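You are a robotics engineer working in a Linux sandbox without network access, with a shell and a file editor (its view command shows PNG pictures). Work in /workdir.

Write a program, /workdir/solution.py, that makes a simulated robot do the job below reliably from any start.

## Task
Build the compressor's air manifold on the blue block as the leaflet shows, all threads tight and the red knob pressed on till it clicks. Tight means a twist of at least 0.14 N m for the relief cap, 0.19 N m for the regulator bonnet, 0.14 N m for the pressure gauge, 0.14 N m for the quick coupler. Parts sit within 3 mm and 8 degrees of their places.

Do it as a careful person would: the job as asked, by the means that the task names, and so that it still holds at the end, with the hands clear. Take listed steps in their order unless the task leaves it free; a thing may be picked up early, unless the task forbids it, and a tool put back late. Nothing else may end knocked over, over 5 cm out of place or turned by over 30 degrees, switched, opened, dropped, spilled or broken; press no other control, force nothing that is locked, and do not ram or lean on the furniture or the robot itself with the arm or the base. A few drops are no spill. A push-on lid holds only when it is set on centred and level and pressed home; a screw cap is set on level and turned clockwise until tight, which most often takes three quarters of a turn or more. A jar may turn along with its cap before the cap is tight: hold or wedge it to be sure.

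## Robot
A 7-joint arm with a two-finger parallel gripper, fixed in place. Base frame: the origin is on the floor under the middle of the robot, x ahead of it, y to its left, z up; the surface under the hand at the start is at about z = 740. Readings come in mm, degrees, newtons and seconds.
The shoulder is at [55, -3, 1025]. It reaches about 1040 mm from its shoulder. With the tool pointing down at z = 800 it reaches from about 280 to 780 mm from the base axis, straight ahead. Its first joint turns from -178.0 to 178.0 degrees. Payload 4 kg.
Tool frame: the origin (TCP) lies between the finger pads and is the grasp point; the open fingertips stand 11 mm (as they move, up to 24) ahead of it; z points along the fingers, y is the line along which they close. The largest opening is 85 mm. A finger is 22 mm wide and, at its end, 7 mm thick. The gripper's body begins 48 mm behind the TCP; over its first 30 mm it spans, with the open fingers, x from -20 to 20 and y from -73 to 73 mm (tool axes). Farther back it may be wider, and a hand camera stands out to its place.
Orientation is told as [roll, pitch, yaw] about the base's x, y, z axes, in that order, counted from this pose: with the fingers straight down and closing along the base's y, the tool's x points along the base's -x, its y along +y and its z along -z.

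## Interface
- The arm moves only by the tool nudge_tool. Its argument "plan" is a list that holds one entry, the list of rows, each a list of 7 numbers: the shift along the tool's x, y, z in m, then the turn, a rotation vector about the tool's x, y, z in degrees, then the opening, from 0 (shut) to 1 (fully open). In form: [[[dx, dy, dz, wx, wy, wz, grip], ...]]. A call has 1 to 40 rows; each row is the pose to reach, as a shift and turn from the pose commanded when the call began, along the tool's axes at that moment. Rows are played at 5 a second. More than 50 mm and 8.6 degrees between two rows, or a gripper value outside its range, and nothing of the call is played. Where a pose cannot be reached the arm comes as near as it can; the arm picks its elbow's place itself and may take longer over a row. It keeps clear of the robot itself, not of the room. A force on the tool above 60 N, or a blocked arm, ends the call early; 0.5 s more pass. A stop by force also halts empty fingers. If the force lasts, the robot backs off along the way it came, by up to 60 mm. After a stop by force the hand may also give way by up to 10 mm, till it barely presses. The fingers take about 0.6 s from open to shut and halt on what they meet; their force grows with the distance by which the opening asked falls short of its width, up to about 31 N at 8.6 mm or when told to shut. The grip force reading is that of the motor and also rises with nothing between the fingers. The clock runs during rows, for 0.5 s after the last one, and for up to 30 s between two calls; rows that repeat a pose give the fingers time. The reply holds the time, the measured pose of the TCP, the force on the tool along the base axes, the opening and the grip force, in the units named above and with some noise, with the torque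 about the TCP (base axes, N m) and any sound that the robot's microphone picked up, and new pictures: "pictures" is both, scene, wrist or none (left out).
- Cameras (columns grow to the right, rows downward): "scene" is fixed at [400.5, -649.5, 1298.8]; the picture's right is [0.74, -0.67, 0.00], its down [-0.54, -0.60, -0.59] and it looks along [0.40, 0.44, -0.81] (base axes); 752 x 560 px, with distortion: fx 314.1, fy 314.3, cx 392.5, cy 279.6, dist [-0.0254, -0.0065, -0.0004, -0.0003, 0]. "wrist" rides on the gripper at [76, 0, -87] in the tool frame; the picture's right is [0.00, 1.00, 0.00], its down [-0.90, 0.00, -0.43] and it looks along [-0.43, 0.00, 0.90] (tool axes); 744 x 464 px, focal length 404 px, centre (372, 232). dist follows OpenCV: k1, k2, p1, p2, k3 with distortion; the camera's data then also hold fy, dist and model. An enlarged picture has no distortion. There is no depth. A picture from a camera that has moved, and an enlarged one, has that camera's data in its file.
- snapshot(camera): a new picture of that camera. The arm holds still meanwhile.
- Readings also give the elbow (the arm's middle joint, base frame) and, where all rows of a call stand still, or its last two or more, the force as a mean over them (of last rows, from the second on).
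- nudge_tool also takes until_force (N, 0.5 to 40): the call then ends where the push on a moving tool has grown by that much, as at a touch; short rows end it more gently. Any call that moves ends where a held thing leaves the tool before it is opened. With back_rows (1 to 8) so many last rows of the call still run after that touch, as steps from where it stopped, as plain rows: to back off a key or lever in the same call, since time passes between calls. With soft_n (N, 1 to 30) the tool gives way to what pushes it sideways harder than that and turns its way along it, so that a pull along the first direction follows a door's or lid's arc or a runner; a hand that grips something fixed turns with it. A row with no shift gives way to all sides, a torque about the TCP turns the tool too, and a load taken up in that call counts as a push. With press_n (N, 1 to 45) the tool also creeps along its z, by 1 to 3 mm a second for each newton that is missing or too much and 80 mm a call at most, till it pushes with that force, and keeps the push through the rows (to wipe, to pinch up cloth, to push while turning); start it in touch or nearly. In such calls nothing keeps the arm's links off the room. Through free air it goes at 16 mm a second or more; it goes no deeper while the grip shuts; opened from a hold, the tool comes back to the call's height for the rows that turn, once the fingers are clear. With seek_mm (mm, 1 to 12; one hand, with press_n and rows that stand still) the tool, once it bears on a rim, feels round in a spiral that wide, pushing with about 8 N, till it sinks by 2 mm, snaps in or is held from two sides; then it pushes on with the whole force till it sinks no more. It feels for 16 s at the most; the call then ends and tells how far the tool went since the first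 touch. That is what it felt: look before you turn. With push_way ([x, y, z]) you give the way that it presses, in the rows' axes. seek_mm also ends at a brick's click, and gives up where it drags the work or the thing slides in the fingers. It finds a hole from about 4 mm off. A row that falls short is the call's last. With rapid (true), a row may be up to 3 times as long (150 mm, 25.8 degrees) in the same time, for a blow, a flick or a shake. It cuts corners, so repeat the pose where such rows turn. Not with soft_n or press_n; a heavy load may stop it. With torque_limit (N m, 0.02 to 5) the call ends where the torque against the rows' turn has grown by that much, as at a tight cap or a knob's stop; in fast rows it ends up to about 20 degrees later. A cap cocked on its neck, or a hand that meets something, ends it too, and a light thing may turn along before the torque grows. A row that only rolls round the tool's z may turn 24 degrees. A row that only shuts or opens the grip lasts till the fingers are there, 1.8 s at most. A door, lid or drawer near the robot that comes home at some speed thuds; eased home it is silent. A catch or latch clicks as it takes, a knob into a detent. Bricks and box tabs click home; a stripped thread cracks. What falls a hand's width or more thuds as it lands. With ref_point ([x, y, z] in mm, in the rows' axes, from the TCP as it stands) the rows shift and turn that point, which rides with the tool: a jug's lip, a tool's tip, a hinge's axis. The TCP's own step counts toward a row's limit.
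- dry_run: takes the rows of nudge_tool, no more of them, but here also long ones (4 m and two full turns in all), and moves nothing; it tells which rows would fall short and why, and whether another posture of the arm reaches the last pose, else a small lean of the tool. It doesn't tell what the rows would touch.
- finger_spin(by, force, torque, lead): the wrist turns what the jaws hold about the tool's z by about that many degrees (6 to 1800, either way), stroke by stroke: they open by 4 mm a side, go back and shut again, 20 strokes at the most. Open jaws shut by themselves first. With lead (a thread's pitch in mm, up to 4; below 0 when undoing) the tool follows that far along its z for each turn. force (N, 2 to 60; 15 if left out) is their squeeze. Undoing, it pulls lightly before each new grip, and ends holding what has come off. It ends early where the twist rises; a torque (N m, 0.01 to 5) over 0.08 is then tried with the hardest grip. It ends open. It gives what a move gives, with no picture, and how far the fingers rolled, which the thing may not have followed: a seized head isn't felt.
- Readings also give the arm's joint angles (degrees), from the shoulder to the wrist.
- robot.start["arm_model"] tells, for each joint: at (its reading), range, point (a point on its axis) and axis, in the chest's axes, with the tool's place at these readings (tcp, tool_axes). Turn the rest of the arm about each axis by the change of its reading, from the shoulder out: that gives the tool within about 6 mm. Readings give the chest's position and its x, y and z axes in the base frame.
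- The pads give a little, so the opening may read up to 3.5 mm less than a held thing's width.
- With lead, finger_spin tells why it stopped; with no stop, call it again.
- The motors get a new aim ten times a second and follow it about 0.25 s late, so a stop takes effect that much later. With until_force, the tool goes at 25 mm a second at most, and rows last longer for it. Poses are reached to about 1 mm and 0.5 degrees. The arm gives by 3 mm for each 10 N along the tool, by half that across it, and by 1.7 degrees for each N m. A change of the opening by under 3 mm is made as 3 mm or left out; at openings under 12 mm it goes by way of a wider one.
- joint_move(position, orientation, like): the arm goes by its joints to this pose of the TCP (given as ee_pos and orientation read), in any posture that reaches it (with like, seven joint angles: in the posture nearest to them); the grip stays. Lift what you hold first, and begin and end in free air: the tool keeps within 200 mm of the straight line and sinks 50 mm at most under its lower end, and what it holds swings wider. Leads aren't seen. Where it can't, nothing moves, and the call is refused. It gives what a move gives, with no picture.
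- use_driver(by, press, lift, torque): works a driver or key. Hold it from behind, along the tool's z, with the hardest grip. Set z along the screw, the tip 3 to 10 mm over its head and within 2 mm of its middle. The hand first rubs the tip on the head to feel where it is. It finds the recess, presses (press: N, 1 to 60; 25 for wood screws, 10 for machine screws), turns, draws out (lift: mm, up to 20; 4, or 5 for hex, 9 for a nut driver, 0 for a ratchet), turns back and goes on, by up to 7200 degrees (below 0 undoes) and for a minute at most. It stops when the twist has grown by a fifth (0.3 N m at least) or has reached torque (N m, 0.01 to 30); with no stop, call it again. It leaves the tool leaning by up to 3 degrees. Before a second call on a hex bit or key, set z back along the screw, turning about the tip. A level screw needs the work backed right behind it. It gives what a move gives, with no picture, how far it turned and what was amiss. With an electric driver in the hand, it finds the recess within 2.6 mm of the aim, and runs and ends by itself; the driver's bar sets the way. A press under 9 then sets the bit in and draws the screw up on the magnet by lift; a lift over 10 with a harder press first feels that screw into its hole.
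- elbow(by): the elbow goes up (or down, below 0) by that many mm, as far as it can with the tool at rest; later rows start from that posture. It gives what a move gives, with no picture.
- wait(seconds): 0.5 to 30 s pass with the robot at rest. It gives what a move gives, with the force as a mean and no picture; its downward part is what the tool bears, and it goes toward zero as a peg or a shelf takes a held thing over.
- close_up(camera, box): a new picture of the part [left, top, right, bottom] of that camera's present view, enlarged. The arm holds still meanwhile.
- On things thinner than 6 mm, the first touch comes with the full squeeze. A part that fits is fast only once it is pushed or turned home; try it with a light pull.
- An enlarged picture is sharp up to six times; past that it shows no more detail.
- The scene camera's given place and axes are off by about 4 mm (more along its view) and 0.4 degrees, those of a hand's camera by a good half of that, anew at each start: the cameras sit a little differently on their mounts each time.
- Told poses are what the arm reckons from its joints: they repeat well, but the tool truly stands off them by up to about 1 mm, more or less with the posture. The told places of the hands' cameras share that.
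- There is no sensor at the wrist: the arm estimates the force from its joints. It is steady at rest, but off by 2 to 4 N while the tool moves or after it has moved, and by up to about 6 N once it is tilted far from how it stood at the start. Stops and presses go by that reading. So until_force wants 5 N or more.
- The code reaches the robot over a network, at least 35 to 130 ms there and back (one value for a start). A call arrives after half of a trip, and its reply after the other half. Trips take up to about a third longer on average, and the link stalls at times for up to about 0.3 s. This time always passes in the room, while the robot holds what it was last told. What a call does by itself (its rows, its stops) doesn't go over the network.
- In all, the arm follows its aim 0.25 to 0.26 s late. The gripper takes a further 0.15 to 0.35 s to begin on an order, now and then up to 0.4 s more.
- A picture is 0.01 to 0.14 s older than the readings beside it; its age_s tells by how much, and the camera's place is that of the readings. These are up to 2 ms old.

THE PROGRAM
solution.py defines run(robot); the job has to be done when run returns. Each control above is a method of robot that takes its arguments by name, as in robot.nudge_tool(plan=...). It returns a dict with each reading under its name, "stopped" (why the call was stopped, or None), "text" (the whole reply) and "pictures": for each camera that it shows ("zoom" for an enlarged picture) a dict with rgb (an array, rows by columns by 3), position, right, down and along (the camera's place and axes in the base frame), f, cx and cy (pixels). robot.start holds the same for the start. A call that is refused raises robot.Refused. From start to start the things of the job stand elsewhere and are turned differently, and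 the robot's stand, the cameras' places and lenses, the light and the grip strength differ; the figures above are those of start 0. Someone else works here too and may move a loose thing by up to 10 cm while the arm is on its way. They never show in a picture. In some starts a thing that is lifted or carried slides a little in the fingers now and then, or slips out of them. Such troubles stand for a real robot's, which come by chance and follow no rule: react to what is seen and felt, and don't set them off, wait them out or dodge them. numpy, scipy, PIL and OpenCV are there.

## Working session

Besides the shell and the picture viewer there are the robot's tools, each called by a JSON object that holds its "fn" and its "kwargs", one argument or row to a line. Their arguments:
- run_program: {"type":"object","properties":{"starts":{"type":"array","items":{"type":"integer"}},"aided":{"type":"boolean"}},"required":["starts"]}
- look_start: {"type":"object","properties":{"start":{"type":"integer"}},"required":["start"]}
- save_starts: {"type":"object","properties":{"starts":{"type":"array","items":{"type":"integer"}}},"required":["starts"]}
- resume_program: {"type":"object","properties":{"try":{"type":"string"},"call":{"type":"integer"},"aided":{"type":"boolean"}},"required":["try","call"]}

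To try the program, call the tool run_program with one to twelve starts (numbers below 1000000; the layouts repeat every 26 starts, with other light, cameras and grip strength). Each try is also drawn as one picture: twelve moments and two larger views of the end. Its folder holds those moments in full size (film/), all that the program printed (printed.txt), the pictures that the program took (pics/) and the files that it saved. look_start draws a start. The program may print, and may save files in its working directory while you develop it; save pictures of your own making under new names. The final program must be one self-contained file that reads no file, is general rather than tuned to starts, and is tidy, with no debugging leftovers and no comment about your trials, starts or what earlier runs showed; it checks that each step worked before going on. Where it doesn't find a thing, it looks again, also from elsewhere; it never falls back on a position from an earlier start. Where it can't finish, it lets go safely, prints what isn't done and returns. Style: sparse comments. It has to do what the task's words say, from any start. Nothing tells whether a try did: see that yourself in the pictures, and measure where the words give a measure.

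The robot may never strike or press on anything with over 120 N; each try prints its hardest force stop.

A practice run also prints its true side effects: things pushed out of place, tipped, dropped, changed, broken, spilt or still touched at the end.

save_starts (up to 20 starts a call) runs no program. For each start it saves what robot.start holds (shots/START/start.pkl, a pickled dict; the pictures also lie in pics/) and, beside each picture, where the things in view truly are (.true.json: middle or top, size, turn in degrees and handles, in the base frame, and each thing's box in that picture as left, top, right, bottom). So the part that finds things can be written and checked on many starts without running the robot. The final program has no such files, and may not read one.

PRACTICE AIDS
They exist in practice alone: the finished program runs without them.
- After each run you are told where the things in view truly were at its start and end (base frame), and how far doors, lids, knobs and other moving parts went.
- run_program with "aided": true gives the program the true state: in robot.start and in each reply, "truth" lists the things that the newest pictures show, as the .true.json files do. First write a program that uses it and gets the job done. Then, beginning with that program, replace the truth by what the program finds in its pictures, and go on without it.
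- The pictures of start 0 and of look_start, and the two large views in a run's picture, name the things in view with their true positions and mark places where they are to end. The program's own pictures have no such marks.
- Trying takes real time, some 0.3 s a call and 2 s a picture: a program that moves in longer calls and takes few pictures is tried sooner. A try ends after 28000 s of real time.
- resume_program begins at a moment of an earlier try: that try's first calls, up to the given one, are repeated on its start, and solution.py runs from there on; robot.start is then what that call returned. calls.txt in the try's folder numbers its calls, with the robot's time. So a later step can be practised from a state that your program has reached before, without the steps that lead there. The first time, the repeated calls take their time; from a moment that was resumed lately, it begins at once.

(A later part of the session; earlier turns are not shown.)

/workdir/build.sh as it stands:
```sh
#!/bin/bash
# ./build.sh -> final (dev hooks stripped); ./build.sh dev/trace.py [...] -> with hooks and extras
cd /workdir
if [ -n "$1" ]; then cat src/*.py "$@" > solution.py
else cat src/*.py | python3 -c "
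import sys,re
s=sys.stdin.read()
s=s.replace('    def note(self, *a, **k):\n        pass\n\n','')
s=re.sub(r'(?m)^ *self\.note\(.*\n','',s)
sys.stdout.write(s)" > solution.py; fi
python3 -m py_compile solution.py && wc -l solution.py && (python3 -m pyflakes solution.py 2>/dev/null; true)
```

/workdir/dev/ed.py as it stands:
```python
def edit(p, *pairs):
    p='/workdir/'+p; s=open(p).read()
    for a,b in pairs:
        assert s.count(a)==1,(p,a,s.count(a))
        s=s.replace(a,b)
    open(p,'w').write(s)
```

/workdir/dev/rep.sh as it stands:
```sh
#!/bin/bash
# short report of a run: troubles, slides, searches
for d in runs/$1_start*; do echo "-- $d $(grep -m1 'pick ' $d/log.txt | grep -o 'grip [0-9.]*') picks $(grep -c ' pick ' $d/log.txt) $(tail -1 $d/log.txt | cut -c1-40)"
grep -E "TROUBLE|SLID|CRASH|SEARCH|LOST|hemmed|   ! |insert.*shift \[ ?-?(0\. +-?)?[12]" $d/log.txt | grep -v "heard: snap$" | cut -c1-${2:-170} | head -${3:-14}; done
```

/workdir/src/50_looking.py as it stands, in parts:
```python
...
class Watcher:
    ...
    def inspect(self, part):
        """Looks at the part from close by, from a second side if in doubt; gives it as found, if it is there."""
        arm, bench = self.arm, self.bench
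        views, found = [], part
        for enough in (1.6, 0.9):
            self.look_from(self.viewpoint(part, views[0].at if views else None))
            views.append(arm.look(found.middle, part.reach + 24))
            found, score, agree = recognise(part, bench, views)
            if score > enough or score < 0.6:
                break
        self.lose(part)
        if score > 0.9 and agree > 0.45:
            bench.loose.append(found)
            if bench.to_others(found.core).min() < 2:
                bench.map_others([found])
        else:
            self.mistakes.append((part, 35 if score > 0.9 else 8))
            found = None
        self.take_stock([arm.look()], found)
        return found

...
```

```bash
cd /workdir && cat runs/022_*/log.txt runs/023_*/log.txt | grep -B1 " inspect " | grep -v "^--" | paste - - | grep recognise | awk '{n=$4" "$5; lost=($0~/LOST/); print lost, n, $6, $7}' | sort -k1,1n -k4,4g | awk '$1==1 || NR<28'
```

```text
0 pressure gauge 1.12 0.51
0 pressure gauge 1.17 0.61
0 regulator bonnet 1.17 0.64
0 pressure gauge 1.18 0.7
0 quick coupler 1.19 0.68
0 pressure gauge 1.2 0.82
0 quick coupler 1.2 0.57
0 quick coupler 1.2 0.57
0 quick coupler 1.23 0.64
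0 quick coupler 1.23 0.67
0 quick coupler 1.24 0.64
0 pressure gauge 1.26 0.65
0 pressure gauge 1.26 0.72
0 quick coupler 1.27 0.69
0 pressure gauge 1.28 0.59
0 quick coupler 1.28 0.6
0 quick coupler 1.28 0.67
0 quick coupler 1.28 0.69
0 quick coupler 1.29 0.68
0 quick coupler 1.29 0.68
0 quick coupler 1.29 0.7
0 quick coupler 1.29 0.7
0 pressure gauge 1.3 0.72
0 quick coupler 1.3 0.65
0 quick coupler 1.31 0.71
0 quick coupler 1.32 0.68
0 quick coupler 1.32 0.69
```

```bash
cd /workdir/dev && python3 - <<'EOF'
from ed import edit
edit('src/50_looking.py',("for enough in (1.6, 0.9):","for enough in (1.5, 0.8):"),("if score > enough or score < 0.6:","if score > enough or score < 0.5:"),("if score > 0.9 and agree","if score > 0.8 and agree"),("35 if score > 0.9","35 if score > 0.8"))
EOF
cd .. && ./build.sh dev/trace.py
```

```text
2027 solution.py
```

{"fn": "run_program", "kwargs": {
  "starts": [65,70,54,19,20,21,22,45,46,47,48,96]
}}

```text
start 65: the program ran to its end; ended at 1389 s after 807 calls; force stops 0; side effects: none; picture: runs/025_start65/film.png
truly, at the start (base frame, mm): relief poppet middle [686.0, -10.0, 753.0], turned 20.0 degrees; small spring middle [715.0, 100.0, 776.0], turned -178.0 degrees; valve pin middle [448.0, 147.0, 755.0], turned 84.0 degrees; regulator piston middle [538.0, 151.0, 756.0], turned -164.0 degrees; large spring middle [735.0, -8.0, 780.0], turned 180.0 degrees; relief cap middle [648.0, 203.0, 753.0], turned 75.0 degrees; regulator bonnet middle [613.0, -444.0, 763.0], turned -91.0 degrees; regulator knob middle [509.0, -237.0, 752.0], turned 163.0 degrees; pressure gauge middle [542.0, -2.0, 760.0], turned -47.0 degrees; quick coupler middle [616.0, -313.0, 752.0], turned 98.0 degrees; quick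 coupler middle [584.0, -536.0, 752.0], turned -73.0 degrees
truly, at the end (base frame, mm): regulator bonnet middle [605.0, -74.0, 816.0], turned 3.0 degrees; regulator knob middle [605.0, -74.0, 855.0], turned 163.0 degrees; pressure gauge middle [605.0, -150.0, 787.0], turned -102.0 degrees; quick coupler middle [605.0, -210.0, 791.0], turned -55.0 degrees; quick coupler middle [605.0, -260.0, 791.0], turned -32.0 degrees

start 70: the program ran to its end; ended at 1460 s after 846 calls; force stops 0; side effects: none; picture: runs/025_start70/film.png
truly, at the start (base frame, mm): relief poppet middle [660.0, 43.0, 753.0], turned -26.0 degrees; small spring middle [736.0, 138.0, 776.0], turned 179.0 degrees; valve pin middle [681.0, -172.0, 755.0], turned 170.0 degrees; regulator piston middle [794.0, 167.0, 756.0], turned -130.0 degrees; large spring middle [725.0, -30.0, 780.0], turned 180.0 degrees; relief cap middle [472.0, 22.0, 753.0], turned 48.0 degrees; regulator bonnet middle [548.0, -96.0, 762.0], turned 44.0 degrees; regulator knob middle [557.0, -368.0, 752.0], turned 42.0 degrees; pressure gauge middle [601.0, -486.0, 760.0], turned 61.0 degrees; quick coupler middle [559.0, -169.0, 752.0], turned -14.0 degrees; quick coupler middle [748.0, -488.0, 752.0], turned -166.0 degrees
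truly, at the end (base frame, mm): relief cap middle [605.0, -8.0, 804.0], turned -19.0 degrees; regulator bonnet middle [605.0, -74.0, 816.0], turned 7.0 degrees; regulator knob middle [605.0, -74.0, 855.0], turned 43.0 degrees; pressure gauge middle [605.0, -150.0, 787.0], turned 38.0 degrees; quick coupler middle [605.0, -210.0, 791.0], turned -142.0 degrees; quick coupler middle [605.0, -260.0, 791.0], turned -59.0 degrees

start 54: the program ran to its end; ended at 1396 s after 844 calls; force stops 0; side effects: none; picture: runs/025_start54/film.png
truly, at the start (base frame, mm): relief poppet middle [738.0, 330.0, 753.0], turned 46.0 degrees; small spring middle [736.0, 205.0, 776.0], turned -176.0 degrees; valve pin middle [654.0, -90.0, 755.0], turned -160.0 degrees; regulator piston middle [458.0, 111.0, 756.0], turned -15.0 degrees; large spring middle [729.0, 94.0, 780.0], turned 178.0 degrees; relief cap middle [623.0, 280.0, 753.0], turned 115.0 degrees; regulator bonnet middle [539.0, -367.0, 763.0], turned -142.0 degrees; regulator knob middle [649.0, -417.0, 752.0], turned -148.0 degrees; pressure gauge middle [652.0, 178.0, 760.0], turned 14.0 degrees; quick coupler middle [542.0, -219.0, 752.0], turned -29.0 degrees; quick coupler middle [683.0, -16.0, 752.0], turned -151.0 degrees; manifold leaflet middle [869.0, -91.0, 873.0], turned -91.0 degrees; beech dowel middle [770.0, -470.0, 811.0], turned 180.0 degrees
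truly, at the end (base frame, mm): relief cap middle [605.0, 92.0, 804.0], turned -1.0 degrees; regulator bonnet middle [605.0, 26.0, 816.0], turned -4.0 degrees; regulator knob middle [605.0, 26.0, 855.0], turned -159.0 degrees; pressure gauge middle [605.0, -50.0, 787.0], turned 28.0 degrees; quick coupler middle [605.0, -110.0, 791.0], turned -26.0 degrees; quick coupler middle [605.0, -160.0, 791.0], turned -61.0 degrees

start 19: the program ran to its end; ended at 1339 s after 814 calls; force stops 0; side effects: none; picture: runs/025_start19/film.png
truly, at the start (base frame, mm): relief poppet middle [616.0, 257.0, 753.0], turned 47.0 degrees; small spring middle [737.0, 317.0, 776.0], turned 174.0 degrees; valve pin middle [686.0, 312.0, 755.0], turned 52.0 degrees; regulator piston middle [654.0, 408.0, 756.0], turned 44.0 degrees; large spring middle [723.0, 194.0, 780.0], turned -173.0 degrees; relief cap middle [545.0, 375.0, 753.0], turned -85.0 degrees; regulator bonnet middle [645.0, -194.0, 763.0], turned 21.0 degrees; regulator knob middle [446.0, -56.0, 752.0], turned -49.0 degrees; pressure gauge middle [749.0, -276.0, 760.0], turned 12.0 degrees; quick coupler middle [755.0, 85.0, 752.0], turned 62.0 degrees; quick coupler middle [720.0, 34.0, 752.0], turned 62.0 degrees
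truly, at the end (base frame, mm): relief cap middle [605.0, 192.0, 804.0], turned -92.0 degrees; regulator bonnet middle [605.0, 126.0, 816.0], turned -33.0 degrees; regulator knob middle [605.0, 126.0, 855.0], turned -49.0 degrees; pressure gauge middle [605.0, 50.0, 787.0], turned -12.0 degrees; quick coupler middle [605.0, -60.0, 791.0], turned -145.0 degrees; quick coupler middle [605.0, -10.0, 791.0], turned -105.0 degrees

start 20: the program ran to its end; ended at 1884 s after 1167 calls; force stops 0; side effects: none; picture: runs/025_start20/film.png
truly, at the start (base frame, mm): relief poppet middle [545.0, 117.0, 753.0], turned -155.0 degrees; small spring middle [727.0, 277.0, 776.0], turned -169.0 degrees; valve pin middle [532.0, 202.0, 755.0], turned 173.0 degrees; regulator piston middle [556.0, 49.0, 756.0], turned -10.0 degrees; large spring middle [718.0, 186.0, 780.0], turned 178.0 degrees; relief cap middle [768.0, 330.0, 753.0], turned 0.0 degrees; regulator bonnet middle [500.0, -27.0, 763.0], turned 83.0 degrees; regulator knob middle [472.0, -165.0, 752.0], turned -172.0 degrees; pressure gauge middle [743.0, 82.0, 760.0], turned -62.0 degrees; quick coupler middle [705.0, 21.0, 752.0], turned 98.0 degrees; quick coupler middle [656.0, -100.0, 752.0], turned 0.0 degrees
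truly, at the end (base frame, mm): relief cap middle [605.0, 192.0, 804.0], turned -74.0 degrees; regulator bonnet middle [605.0, 126.0, 816.0], turned -6.0 degrees; regulator knob middle [605.0, 126.0, 855.0], turned -172.0 degrees; pressure gauge middle [605.0, 50.0, 787.0], turned -158.0 degrees; quick coupler middle [605.0, -10.0, 791.0], turned -105.0 degrees; quick coupler middle [605.0, -60.0, 791.0], turned -53.0 degrees

start 21: the program ran to its end; ended at 1420 s after 854 calls; force stops 0; side effects: none; picture: runs/025_start21/film.png
truly, at the start (base frame, mm): relief poppet middle [549.0, 125.0, 753.0], turned -118.0 degrees; small spring middle [730.0, 19.0, 776.0], turned -164.0 degrees; valve pin middle [746.0, 175.0, 755.0], turned -41.0 degrees; regulator piston middle [564.0, 62.0, 756.0], turned 66.0 degrees; large spring middle [733.0, -58.0, 780.0], turned 176.0 degrees; relief cap middle [633.0, 270.0, 753.0], turned 52.0 degrees; regulator bonnet middle [397.0, -472.0, 763.0], turned -153.0 degrees; regulator knob middle [555.0, -178.0, 752.0], turned 119.0 degrees; pressure gauge middle [661.0, -250.0, 760.0], turned 101.0 degrees; quick coupler middle [722.0, -179.0, 752.0], turned -69.0 degrees; quick coupler middle [755.0, -491.0, 752.0], turned -148.0 degrees
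truly, at the end (base frame, mm): relief cap middle [605.0, -58.0, 804.0], turned -31.0 degrees; regulator bonnet middle [605.0, -124.0, 816.0], turned -110.0 degrees; regulator knob middle [605.0, -124.0, 855.0], turned 119.0 degrees; pressure gauge middle [605.0, -200.0, 787.0], turned 67.0 degrees; quick coupler middle [605.0, -260.0, 791.0], turned 100.0 degrees; quick coupler middle [605.0, -310.0, 791.0], turned 120.0 degrees

start 22: the program ran to its end; ended at 1422 s after 863 calls; force stops 0; side effects: none; picture: runs/025_start22/film.png
truly, at the start (base frame, mm): relief poppet middle [679.0, 134.0, 753.0], turned -167.0 degrees; small spring middle [739.0, 49.0, 776.0], turned -180.0 degrees; valve pin middle [571.0, 39.0, 755.0], turned 26.0 degrees; regulator piston middle [562.0, 113.0, 756.0], turned 102.0 degrees; large spring middle [726.0, -41.0, 780.0], turned -171.0 degrees; relief cap middle [840.0, 112.0, 753.0], turned -54.0 degrees; regulator bonnet middle [528.0, -479.0, 763.0], turned -131.0 degrees; regulator knob middle [737.0, -205.0, 752.0], turned -177.0 degrees; pressure gauge middle [671.0, -244.0, 760.0], turned 65.0 degrees; quick coupler middle [548.0, -327.0, 752.0], turned -146.0 degrees; quick coupler middle [559.0, -554.0, 752.0], turned 153.0 degrees
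truly, at the end (base frame, mm): relief cap middle [605.0, -58.0, 804.0], turned -19.0 degrees; regulator bonnet middle [605.0, -124.0, 816.0], turned -31.0 degrees; regulator knob middle [605.0, -124.0, 855.0], turned 178.0 degrees; pressure gauge middle [605.0, -200.0, 787.0], turned 15.0 degrees; quick coupler middle [605.0, -260.0, 791.0], turned -38.0 degrees; quick coupler middle [605.0, -310.0, 791.0], turned -73.0 degrees

start 45: the program ran to its end; ended at 1479 s after 874 calls; force stops 0; side effects: none; picture: runs/025_start45/film.png
truly, at the start (base frame, mm): relief poppet middle [616.0, 257.0, 753.0], turned 47.0 degrees; small spring middle [737.0, 317.0, 776.0], turned 174.0 degrees; valve pin middle [686.0, 312.0, 755.0], turned 52.0 degrees; regulator piston middle [654.0, 408.0, 756.0], turned 44.0 degrees; large spring middle [723.0, 194.0, 780.0], turned -173.0 degrees; relief cap middle [545.0, 375.0, 753.0], turned -85.0 degrees; regulator bonnet middle [645.0, -194.0, 763.0], turned 21.0 degrees; regulator knob middle [446.0, -56.0, 752.0], turned -49.0 degrees; pressure gauge middle [749.0, -276.0, 760.0], turned 12.0 degrees; quick coupler middle [755.0, 85.0, 752.0], turned 62.0 degrees; quick coupler middle [720.0, 34.0, 752.0], turned 62.0 degrees
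truly, at the end (base frame, mm): relief cap middle [605.0, 192.0, 804.0], turned -85.0 degrees; regulator bonnet middle [605.0, 126.0, 816.0], turned -26.0 degrees; regulator knob middle [605.0, 126.0, 855.0], turned -48.0 degrees; pressure gauge middle [605.0, 50.0, 787.0], turned -16.0 degrees; quick coupler middle [605.0, -60.0, 791.0], turned -150.0 degrees; quick coupler middle [605.0, -10.0, 791.0], turned -106.0 degrees

start 46: the program ran to its end; ended at 554 s after 355 calls; force stops 0; side effects: none; picture: runs/025_start46/film.png
truly, at the start (base frame, mm): relief poppet middle [545.0, 117.0, 753.0], turned -155.0 degrees; small spring middle [727.0, 277.0, 776.0], turned -169.0 degrees; valve pin middle [533.0, 202.0, 755.0], turned 173.0 degrees; regulator piston middle [557.0, 49.0, 756.0], turned -10.0 degrees; large spring middle [718.0, 186.0, 780.0], turned 178.0 degrees; relief cap middle [768.0, 329.0, 753.0], turned -1.0 degrees; regulator bonnet middle [500.0, -27.0, 763.0], turned 83.0 degrees; regulator knob middle [472.0, -165.0, 752.0], turned -172.0 degrees; pressure gauge middle [743.0, 82.0, 760.0], turned -62.0 degrees; quick coupler middle [705.0, 21.0, 752.0], turned 98.0 degrees; quick coupler middle [656.0, -100.0, 752.0], turned 0.0 degrees
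truly, at the end (base frame, mm): small spring middle [723.0, 217.0, 770.0], turned 174.0 degrees; valve pin middle [533.0, 202.0, 755.0], turned 173.0 degrees; regulator piston middle [557.0, 49.0, 756.0], turned -10.0 degrees; large spring middle [718.0, 186.0, 780.0], turned 178.0 degrees; relief cap middle [768.0, 329.0, 753.0], turned -1.0 degrees; regulator bonnet middle [500.0, -27.0, 763.0], turned 83.0 degrees; regulator knob middle [472.0, -165.0, 752.0], turned -172.0 degrees; pressure gauge middle [743.0, 82.0, 760.0], turned -62.0 degrees; quick coupler middle [705.0, 21.0, 752.0], turned 98.0 degrees; quick coupler middle [656.0, -100.0, 752.0], turned 0.0 degrees
Trouble: the small spring is nowhere to be seen.
Not done: small spring, relief cap, valve pin, regulator piston, large spring, regulator bonnet, regulator knob, pressure gauge, quick coupler, quick coupler

start 47: the program ran to its end; ended at 1333 s after 748 calls; force stops 0; side effects: none; picture: runs/025_start47/film.png
truly, at the start (base frame, mm): relief poppet middle [549.0, 125.0, 753.0], turned -118.0 degrees; small spring middle [730.0, 19.0, 776.0], turned -164.0 degrees; valve pin middle [746.0, 175.0, 755.0], turned -41.0 degrees; regulator piston middle [564.0, 62.0, 756.0], turned 66.0 degrees; large spring middle [733.0, -58.0, 780.0], turned 176.0 degrees; relief cap middle [633.0, 270.0, 753.0], turned 52.0 degrees; regulator bonnet middle [397.0, -472.0, 763.0], turned -153.0 degrees; regulator knob middle [556.0, -177.0, 752.0], turned 119.0 degrees; pressure gauge middle [661.0, -250.0, 760.0], turned 101.0 degrees; quick coupler middle [722.0, -179.0, 752.0], turned -69.0 degrees; quick coupler middle [755.0, -491.0, 752.0], turned -148.0 degrees
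truly, at the end (base frame, mm): relief cap middle [605.0, -58.0, 804.0], turned -10.0 degrees; regulator bonnet middle [605.0, -124.0, 816.0], turned -108.0 degrees; regulator knob middle [605.0, -124.0, 855.0], turned 119.0 degrees; pressure gauge middle [605.0, -200.0, 787.0], turned 71.0 degrees; quick coupler middle [605.0, -260.0, 791.0], turned 100.0 degrees; quick coupler middle [605.0, -310.0, 791.0], turned 45.0 degrees

start 48: the program ran to its end; ended at 1399 s after 825 calls; force stops 0; side effects: none; picture: runs/025_start48/film.png
truly, at the start (base frame, mm): relief poppet middle [679.0, 134.0, 753.0], turned -167.0 degrees; small spring middle [739.0, 49.0, 776.0], turned -180.0 degrees; valve pin middle [571.0, 39.0, 755.0], turned 26.0 degrees; regulator piston middle [562.0, 113.0, 756.0], turned 102.0 degrees; large spring middle [726.0, -41.0, 780.0], turned -171.0 degrees; relief cap middle [840.0, 112.0, 753.0], turned -54.0 degrees; regulator bonnet middle [528.0, -479.0, 763.0], turned -131.0 degrees; regulator knob middle [737.0, -205.0, 752.0], turned -177.0 degrees; pressure gauge middle [671.0, -244.0, 760.0], turned 65.0 degrees; quick coupler middle [548.0, -327.0, 752.0], turned -146.0 degrees; quick coupler middle [559.0, -554.0, 752.0], turned 153.0 degrees
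truly, at the end (base frame, mm): relief cap middle [605.0, -58.0, 804.0], turned -27.0 degrees; regulator bonnet middle [605.0, -124.0, 816.0], turned -30.0 degrees; regulator knob middle [605.0, -124.0, 855.0], turned -177.0 degrees; pressure gauge middle [605.0, -200.0, 787.0], turned -8.0 degrees; quick coupler middle [605.0, -260.0, 791.0], turned -21.0 degrees; quick coupler middle [605.0, -310.0, 791.0], turned -52.0 degrees

start 96: the program ran to its end; ended at 1429 s after 869 calls; force stops 0; side effects: none; picture: runs/025_start96/film.png
truly, at the start (base frame, mm): relief poppet middle [660.0, 43.0, 753.0], turned -26.0 degrees; small spring middle [736.0, 139.0, 776.0], turned 179.0 degrees; valve pin middle [682.0, -172.0, 755.0], turned 170.0 degrees; regulator piston middle [794.0, 167.0, 756.0], turned -130.0 degrees; large spring middle [725.0, -30.0, 780.0], turned -180.0 degrees; relief cap middle [472.0, 23.0, 753.0], turned 48.0 degrees; regulator bonnet middle [548.0, -96.0, 762.0], turned 44.0 degrees; regulator knob middle [558.0, -368.0, 752.0], turned 42.0 degrees; pressure gauge middle [601.0, -486.0, 760.0], turned 61.0 degrees; quick coupler middle [559.0, -169.0, 752.0], turned -14.0 degrees; quick coupler middle [748.0, -488.0, 752.0], turned -166.0 degrees
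truly, at the end (base frame, mm): relief cap middle [605.0, -8.0, 804.0], turned 77.0 degrees; regulator bonnet middle [605.0, -74.0, 816.0], turned 3.0 degrees; regulator knob middle [605.0, -74.0, 855.0], turned 45.0 degrees; pressure gauge middle [605.0, -150.0, 787.0], turned 38.0 degrees; quick coupler middle [605.0, -210.0, 791.0], turned -126.0 degrees; quick coupler middle [605.0, -260.0, 791.0], turned -60.0 degrees
```

```bash
cd /workdir; bash dev/rep.sh 025 170 12 | grep -v "SLID"; grep -h " drag \|REMAP" runs/025*/log.txt | cut -c1-220; grep -A14 -m1 "===== small" runs/025_start46/log.txt | cut -c1-150
```

```text
-- runs/025_start19 grip 27.3 picks 19 1339.2 #814 end cpu 75.02
 238.5 #157 TROUBLE the relief cap is not where it was
 245.5 #164 inspect relief cap LOST
-- runs/025_start20 grip 25.0 picks 25 1884.2 #1167 end cpu 105.2
 165.3 #102    ! nudge_tool stopped in row 3: the held thing left the tool; the commanded pose is now the measured one 
 165.3 #102 TROUBLE the arm was stopped on its way
 177.8 #111 SEARCH small spring []
 185.8 #117 inspect small spring LOST
 191.3 #121 SEARCH small spring []
 194.6 #124 inspect small spring LOST
 225.2 #146 SEARCH small spring ['small spring']
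 266.1 #171 SEARCH small spring []
 266.1 #171 TROUBLE the small spring is nowhere to be seen
 336.2 #220 TROUBLE the grip on the small spring is wrong
 365.4 #242 TROUBLE the grip on the small spring is wrong
 747.5 #482    ! nudge_tool stopped in row 5: the held thing left the tool; the commanded pose is now the measured one 
-- runs/025_start21 grip 23.3 picks 19 1419.5 #854 end cpu 89.1
 389.3 #237 TROUBLE the grip on the valve pin is wrong
 397.3 #243 inspect valve pin LOST
1233.1 #754 inspect quick coupler LOST
-- runs/025_start22 grip 32.9 picks 21 1421.7 #863 end cpu 86.51
 379.5 #224 TROUBLE the valve pin is not where it was
 384.1 #229 inspect valve pin LOST
-- runs/025_start45 grip 27.7 picks 19 1479.3 #874 end cpu 73.89
 294.3 #189 insert relief cap shift [1.1 0. ] off [ 0.62 -0.68  6.46] foot 6.46 [-2.4 -1.8  1.1]
 305.3 #198 insert relief cap shift [-1.1  0. ] off [-1.27  0.94  2.71] foot 2.71 [0.8 2.7 0.5]
 315.4 #207 insert relief cap shift [0.  1.1] off [-1.22  0.97  2.3 ] foot 2.31 [-1.4  1.2  0.4]
1150.2 #707 insert quick coupler shift [1.1 0. ] off [ 1.38 -0.09  6.96] foot 6.96 [-0.2  1.2  3.3]
1160.6 #716 insert quick coupler shift [-1.1  0. ] off [-1.25  1.85  2.46] foot 2.46 [0.5 4.3 1.9]
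1355.0 #827 insert quick coupler shift [1.1 0. ] off [ 1.33 -0.16  6.7 ] foot 6.7 [1.1 1.5 0.1]
1365.7 #836 insert quick coupler shift [-1.1  0. ] off [-0.92  1.76  2.5 ] foot 2.51 [1.5 3.4 1.1]
-- runs/025_start46 grip 43.8 picks 1  554.0 #355 end cpu 95.92
 121.6 #70 TROUBLE the small spring is not where it was
 134.8 #80 inspect small spring LOST
 140.0 #84 SEARCH small spring []
 147.3 #89 inspect small spring LOST
 158.3 #96 inspect small spring LOST
 165.3 #100 SEARCH small spring []
 171.3 #104 inspect small spring LOST
 171.3 #104 TROUBLE the small spring is nowhere to be seen
 181.5 #112 SEARCH small spring []
 184.0 #115 inspect small spring LOST
 187.8 #118 inspect small spring LOST
 192.6 #122 SEARCH small spring []
-- runs/025_start47 grip 42.1 picks 17 1333.3 #748 end cpu 77.41
 507.6 #313 insert large spring shift [1.1 0. ] off [ 1.54 -0.04  9.2 ] foot 9.18 [0.9 2.  1.7]
 519.4 #322 insert large spring shift [-1.1  0. ] off [-0.97 -0.13  0.2 ] foot 0.18 [0.1 2.3 1.6]
-- runs/025_start48 grip 29.8 picks 19 1398.7 #825 end cpu 82.61
 597.7 #379 TROUBLE the regulator bonnet is not where it was
 605.4 #387 inspect regulator bonnet LOST
-- runs/025_start54 grip 31.4 picks 20 1395.6 #844 end cpu 82.96
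 233.7 #156 TROUBLE the relief cap is not where it was
 241.1 #163 inspect relief cap LOST
-- runs/025_start65 grip 26.0 picks 19 1389.1 #807 end cpu 75.33
-- runs/025_start70 grip 29.6 picks 19 1460.2 #846 end cpu 103.58
 344.1 #197 hemmed {'name': 'quick coupler'}
 398.7 #230 hemmed {'name': 'quick coupler'}
-- runs/025_start96 grip 33.5 picks 19 1428.8 #869 end cpu 100.14
 197.0 #129 TROUBLE the relief cap is not where it was
 205.4 #136 inspect relief cap LOST
 352.6 #210 hemmed {'name': 'quick coupler'}
 405.8 #243 hemmed {'name': 'quick coupler'}
1192.9 #730 TROUBLE no clear way for the arm
1201.2 #736 TROUBLE no clear way for the arm
 433.2 #251 drag {'way': array([-40.,   0.,   0.]), 'width': np.float64(51.60203901585518), 'gap': 50.8, 'went': array([-40.1,  -0.4,   0.6])}
 438.8 #264 drag {'way': array([-40.,   0.,   0.]), 'width': np.float64(51.59980862640944), 'gap': 50.9, 'went': array([-40. ,   0.6,   0.5])}
 109.3 #61 ===== small spring
 114.3 #64   recognise small spring 1.67 0.93
 114.3 #65 inspect small spring  moved [-0.2 -0.1 -0. ]
 121.6 #70   hover share -0.2 agree 0.0 [-0.07  0.11  0.  ] 
 121.6 #70 TROUBLE the small spring is not where it was
 126.4 #74 on_port relief poppet [0.6  0.81 1.04 1.28 0.84 1.13 6.08 0.63 0.88 7.68 0.59 0.77] []
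 126.4 #74 ===== small spring
 129.7 #76   recognise small spring 0.73 0.0
 134.8 #79   recognise small spring 0.12 0.0
 134.8 #80   STOCK gone [] new [] missing ['small spring']
 134.8 #80 inspect small spring LOST
 140.0 #84   STOCK gone [] new [('small spring', '')] missing []
 140.0 #84 SEARCH small spring []
 144.0 #86   recognise small spring 0.74 0.63
 147.3 #88   recognise small spring 0.71 0.41
```

View /workdir/runs/025_start65/film.png

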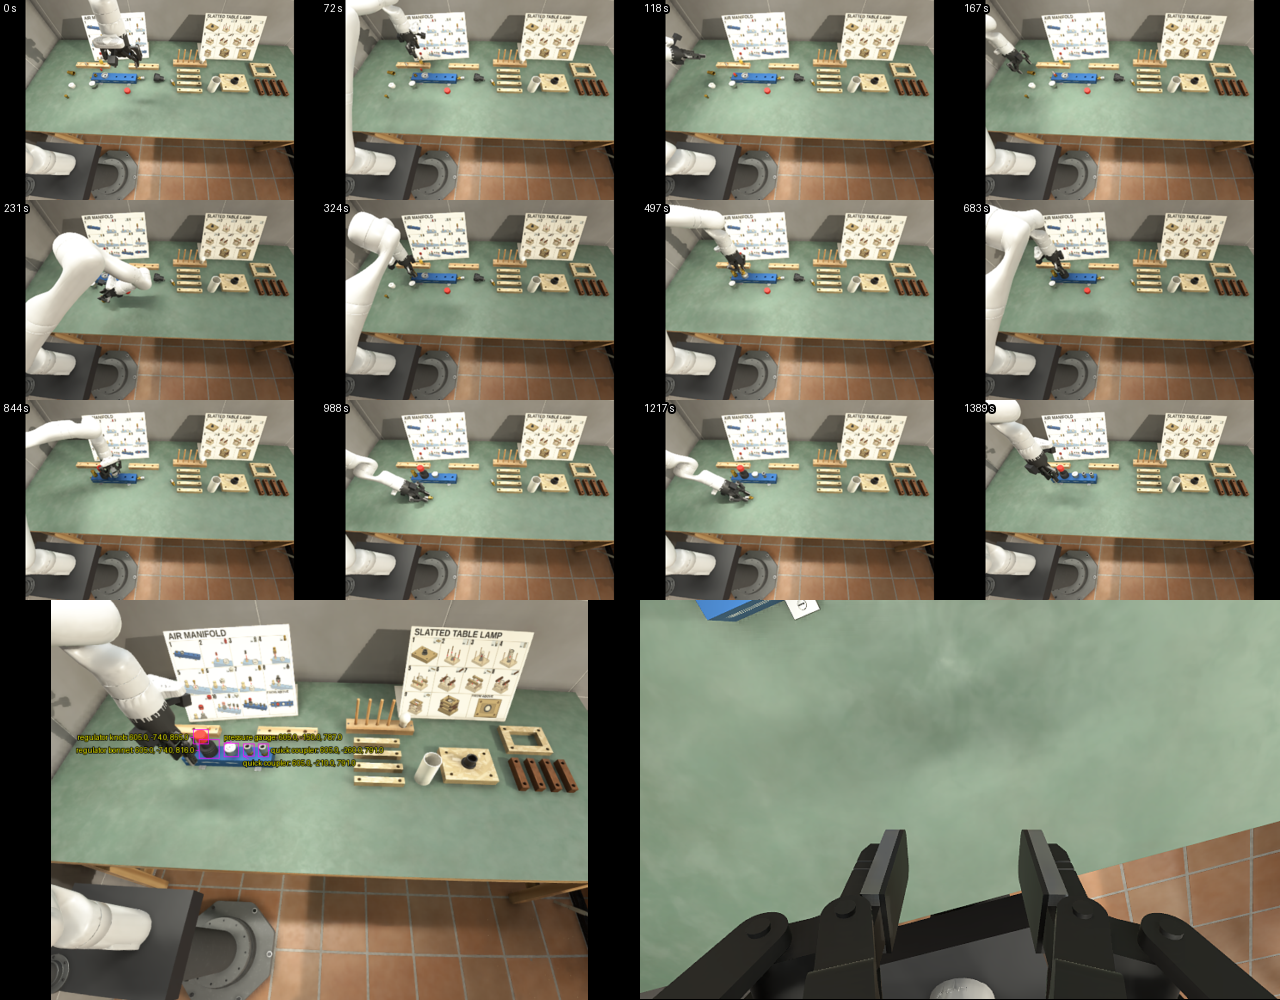

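```bash
cd /workdir && ls && wc -l src/*.py && cat build.sh && ls dev runs | head -120
```

```text
__pycache__
build.sh
dev
pics
runs
shots
show_truth.py
solution.py
src
src_023
start0
   98 src/00_head.py
   55 src/05_hand.py
  228 src/10_view.py
  150 src/15_parts.py
  328 src/20_world.py
  148 src/30_arm.py
  216 src/40_plan.py
  199 src/50_looking.py
  203 src/60_handling.py
  305 src/90_job.py
 1930 total
#!/bin/bash
# ./build.sh -> final (dev hooks stripped); ./build.sh dev/trace.py [...] -> with hooks and extras
cd /workdir
if [ -n "$1" ]; then cat src/*.py "$@" > solution.py
else cat src/*.py | python3 -c "
import sys,re
s=sys.stdin.read()
s=s.replace('    def note(self, *a, **k):\n        pass\n\n','')
s=re.sub(r'(?m)^ *self\.note\(.*\n','',s)
sys.stdout.write(s)" > solution.py; fi
python3 -m py_compile solution.py && wc -l solution.py && (python3 -m pyflakes solution.py 2>/dev/null; true)
dev:
base0.py
cal0.npy
calib.py
collect.py
data.py
ed.py
exp1.py
exp2.py
exp3.py
lib.py
m1.py
m2.py
m3.py
m4.py
mc_022_start30.pkl
mc_022_start53.pkl
meas.py
mont.py
par.sh
poses.pkl
rep.sh
simbase.pkl
t_18.py
t_54.py
t_abs.py
t_agree.py
t_block.py
t_bon.py
t_col.py
t_dbg.py
t_find.py
t_fit0.py
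t_held.py
t_inset.py
t_knob.py
t_lab.py
t_leaf.py
t_map.py
t_mc.py
t_ov.py
t_plan.py
t_prof.py
t_rack.py
t_sim.py
t_sim1.py
t_sim2.py
t_sim3.py
t_slip.py
t_spring.py
t_stock.py
t_survey.py
t_tab.py
trace.py
v_block.py
v_fail.py
v_hand.py
v_kept.py
v_one.py
v_port.py
v_rec.py
v_slid.py
v_spring.py

runs:
002_start0
003_start0
004_start0
005_start0
006_start0
007_start0
008_start0
009_start35
009_start61
009_start9
010_start0
010_start1
010_start11
010_start12
010_start2
010_start3
010_start4
010_start5
010_start6
010_start7
010_start8
010_start9
011_start0
011_start1
011_start12
011_start5
012_start0
012_start1
012_start5
013_start1
014_start1
015_start5
016_start5
017_start0
017_start1
017_start4
017_start5
017_start8
017_start9
018_start8
019_start0
019_start1
019_start11
019_start12
019_start2
019_start3
019_start4
019_start5
019_start6
019_start7
019_start8
019_start9
020_start26
020_start27
020_start28
```

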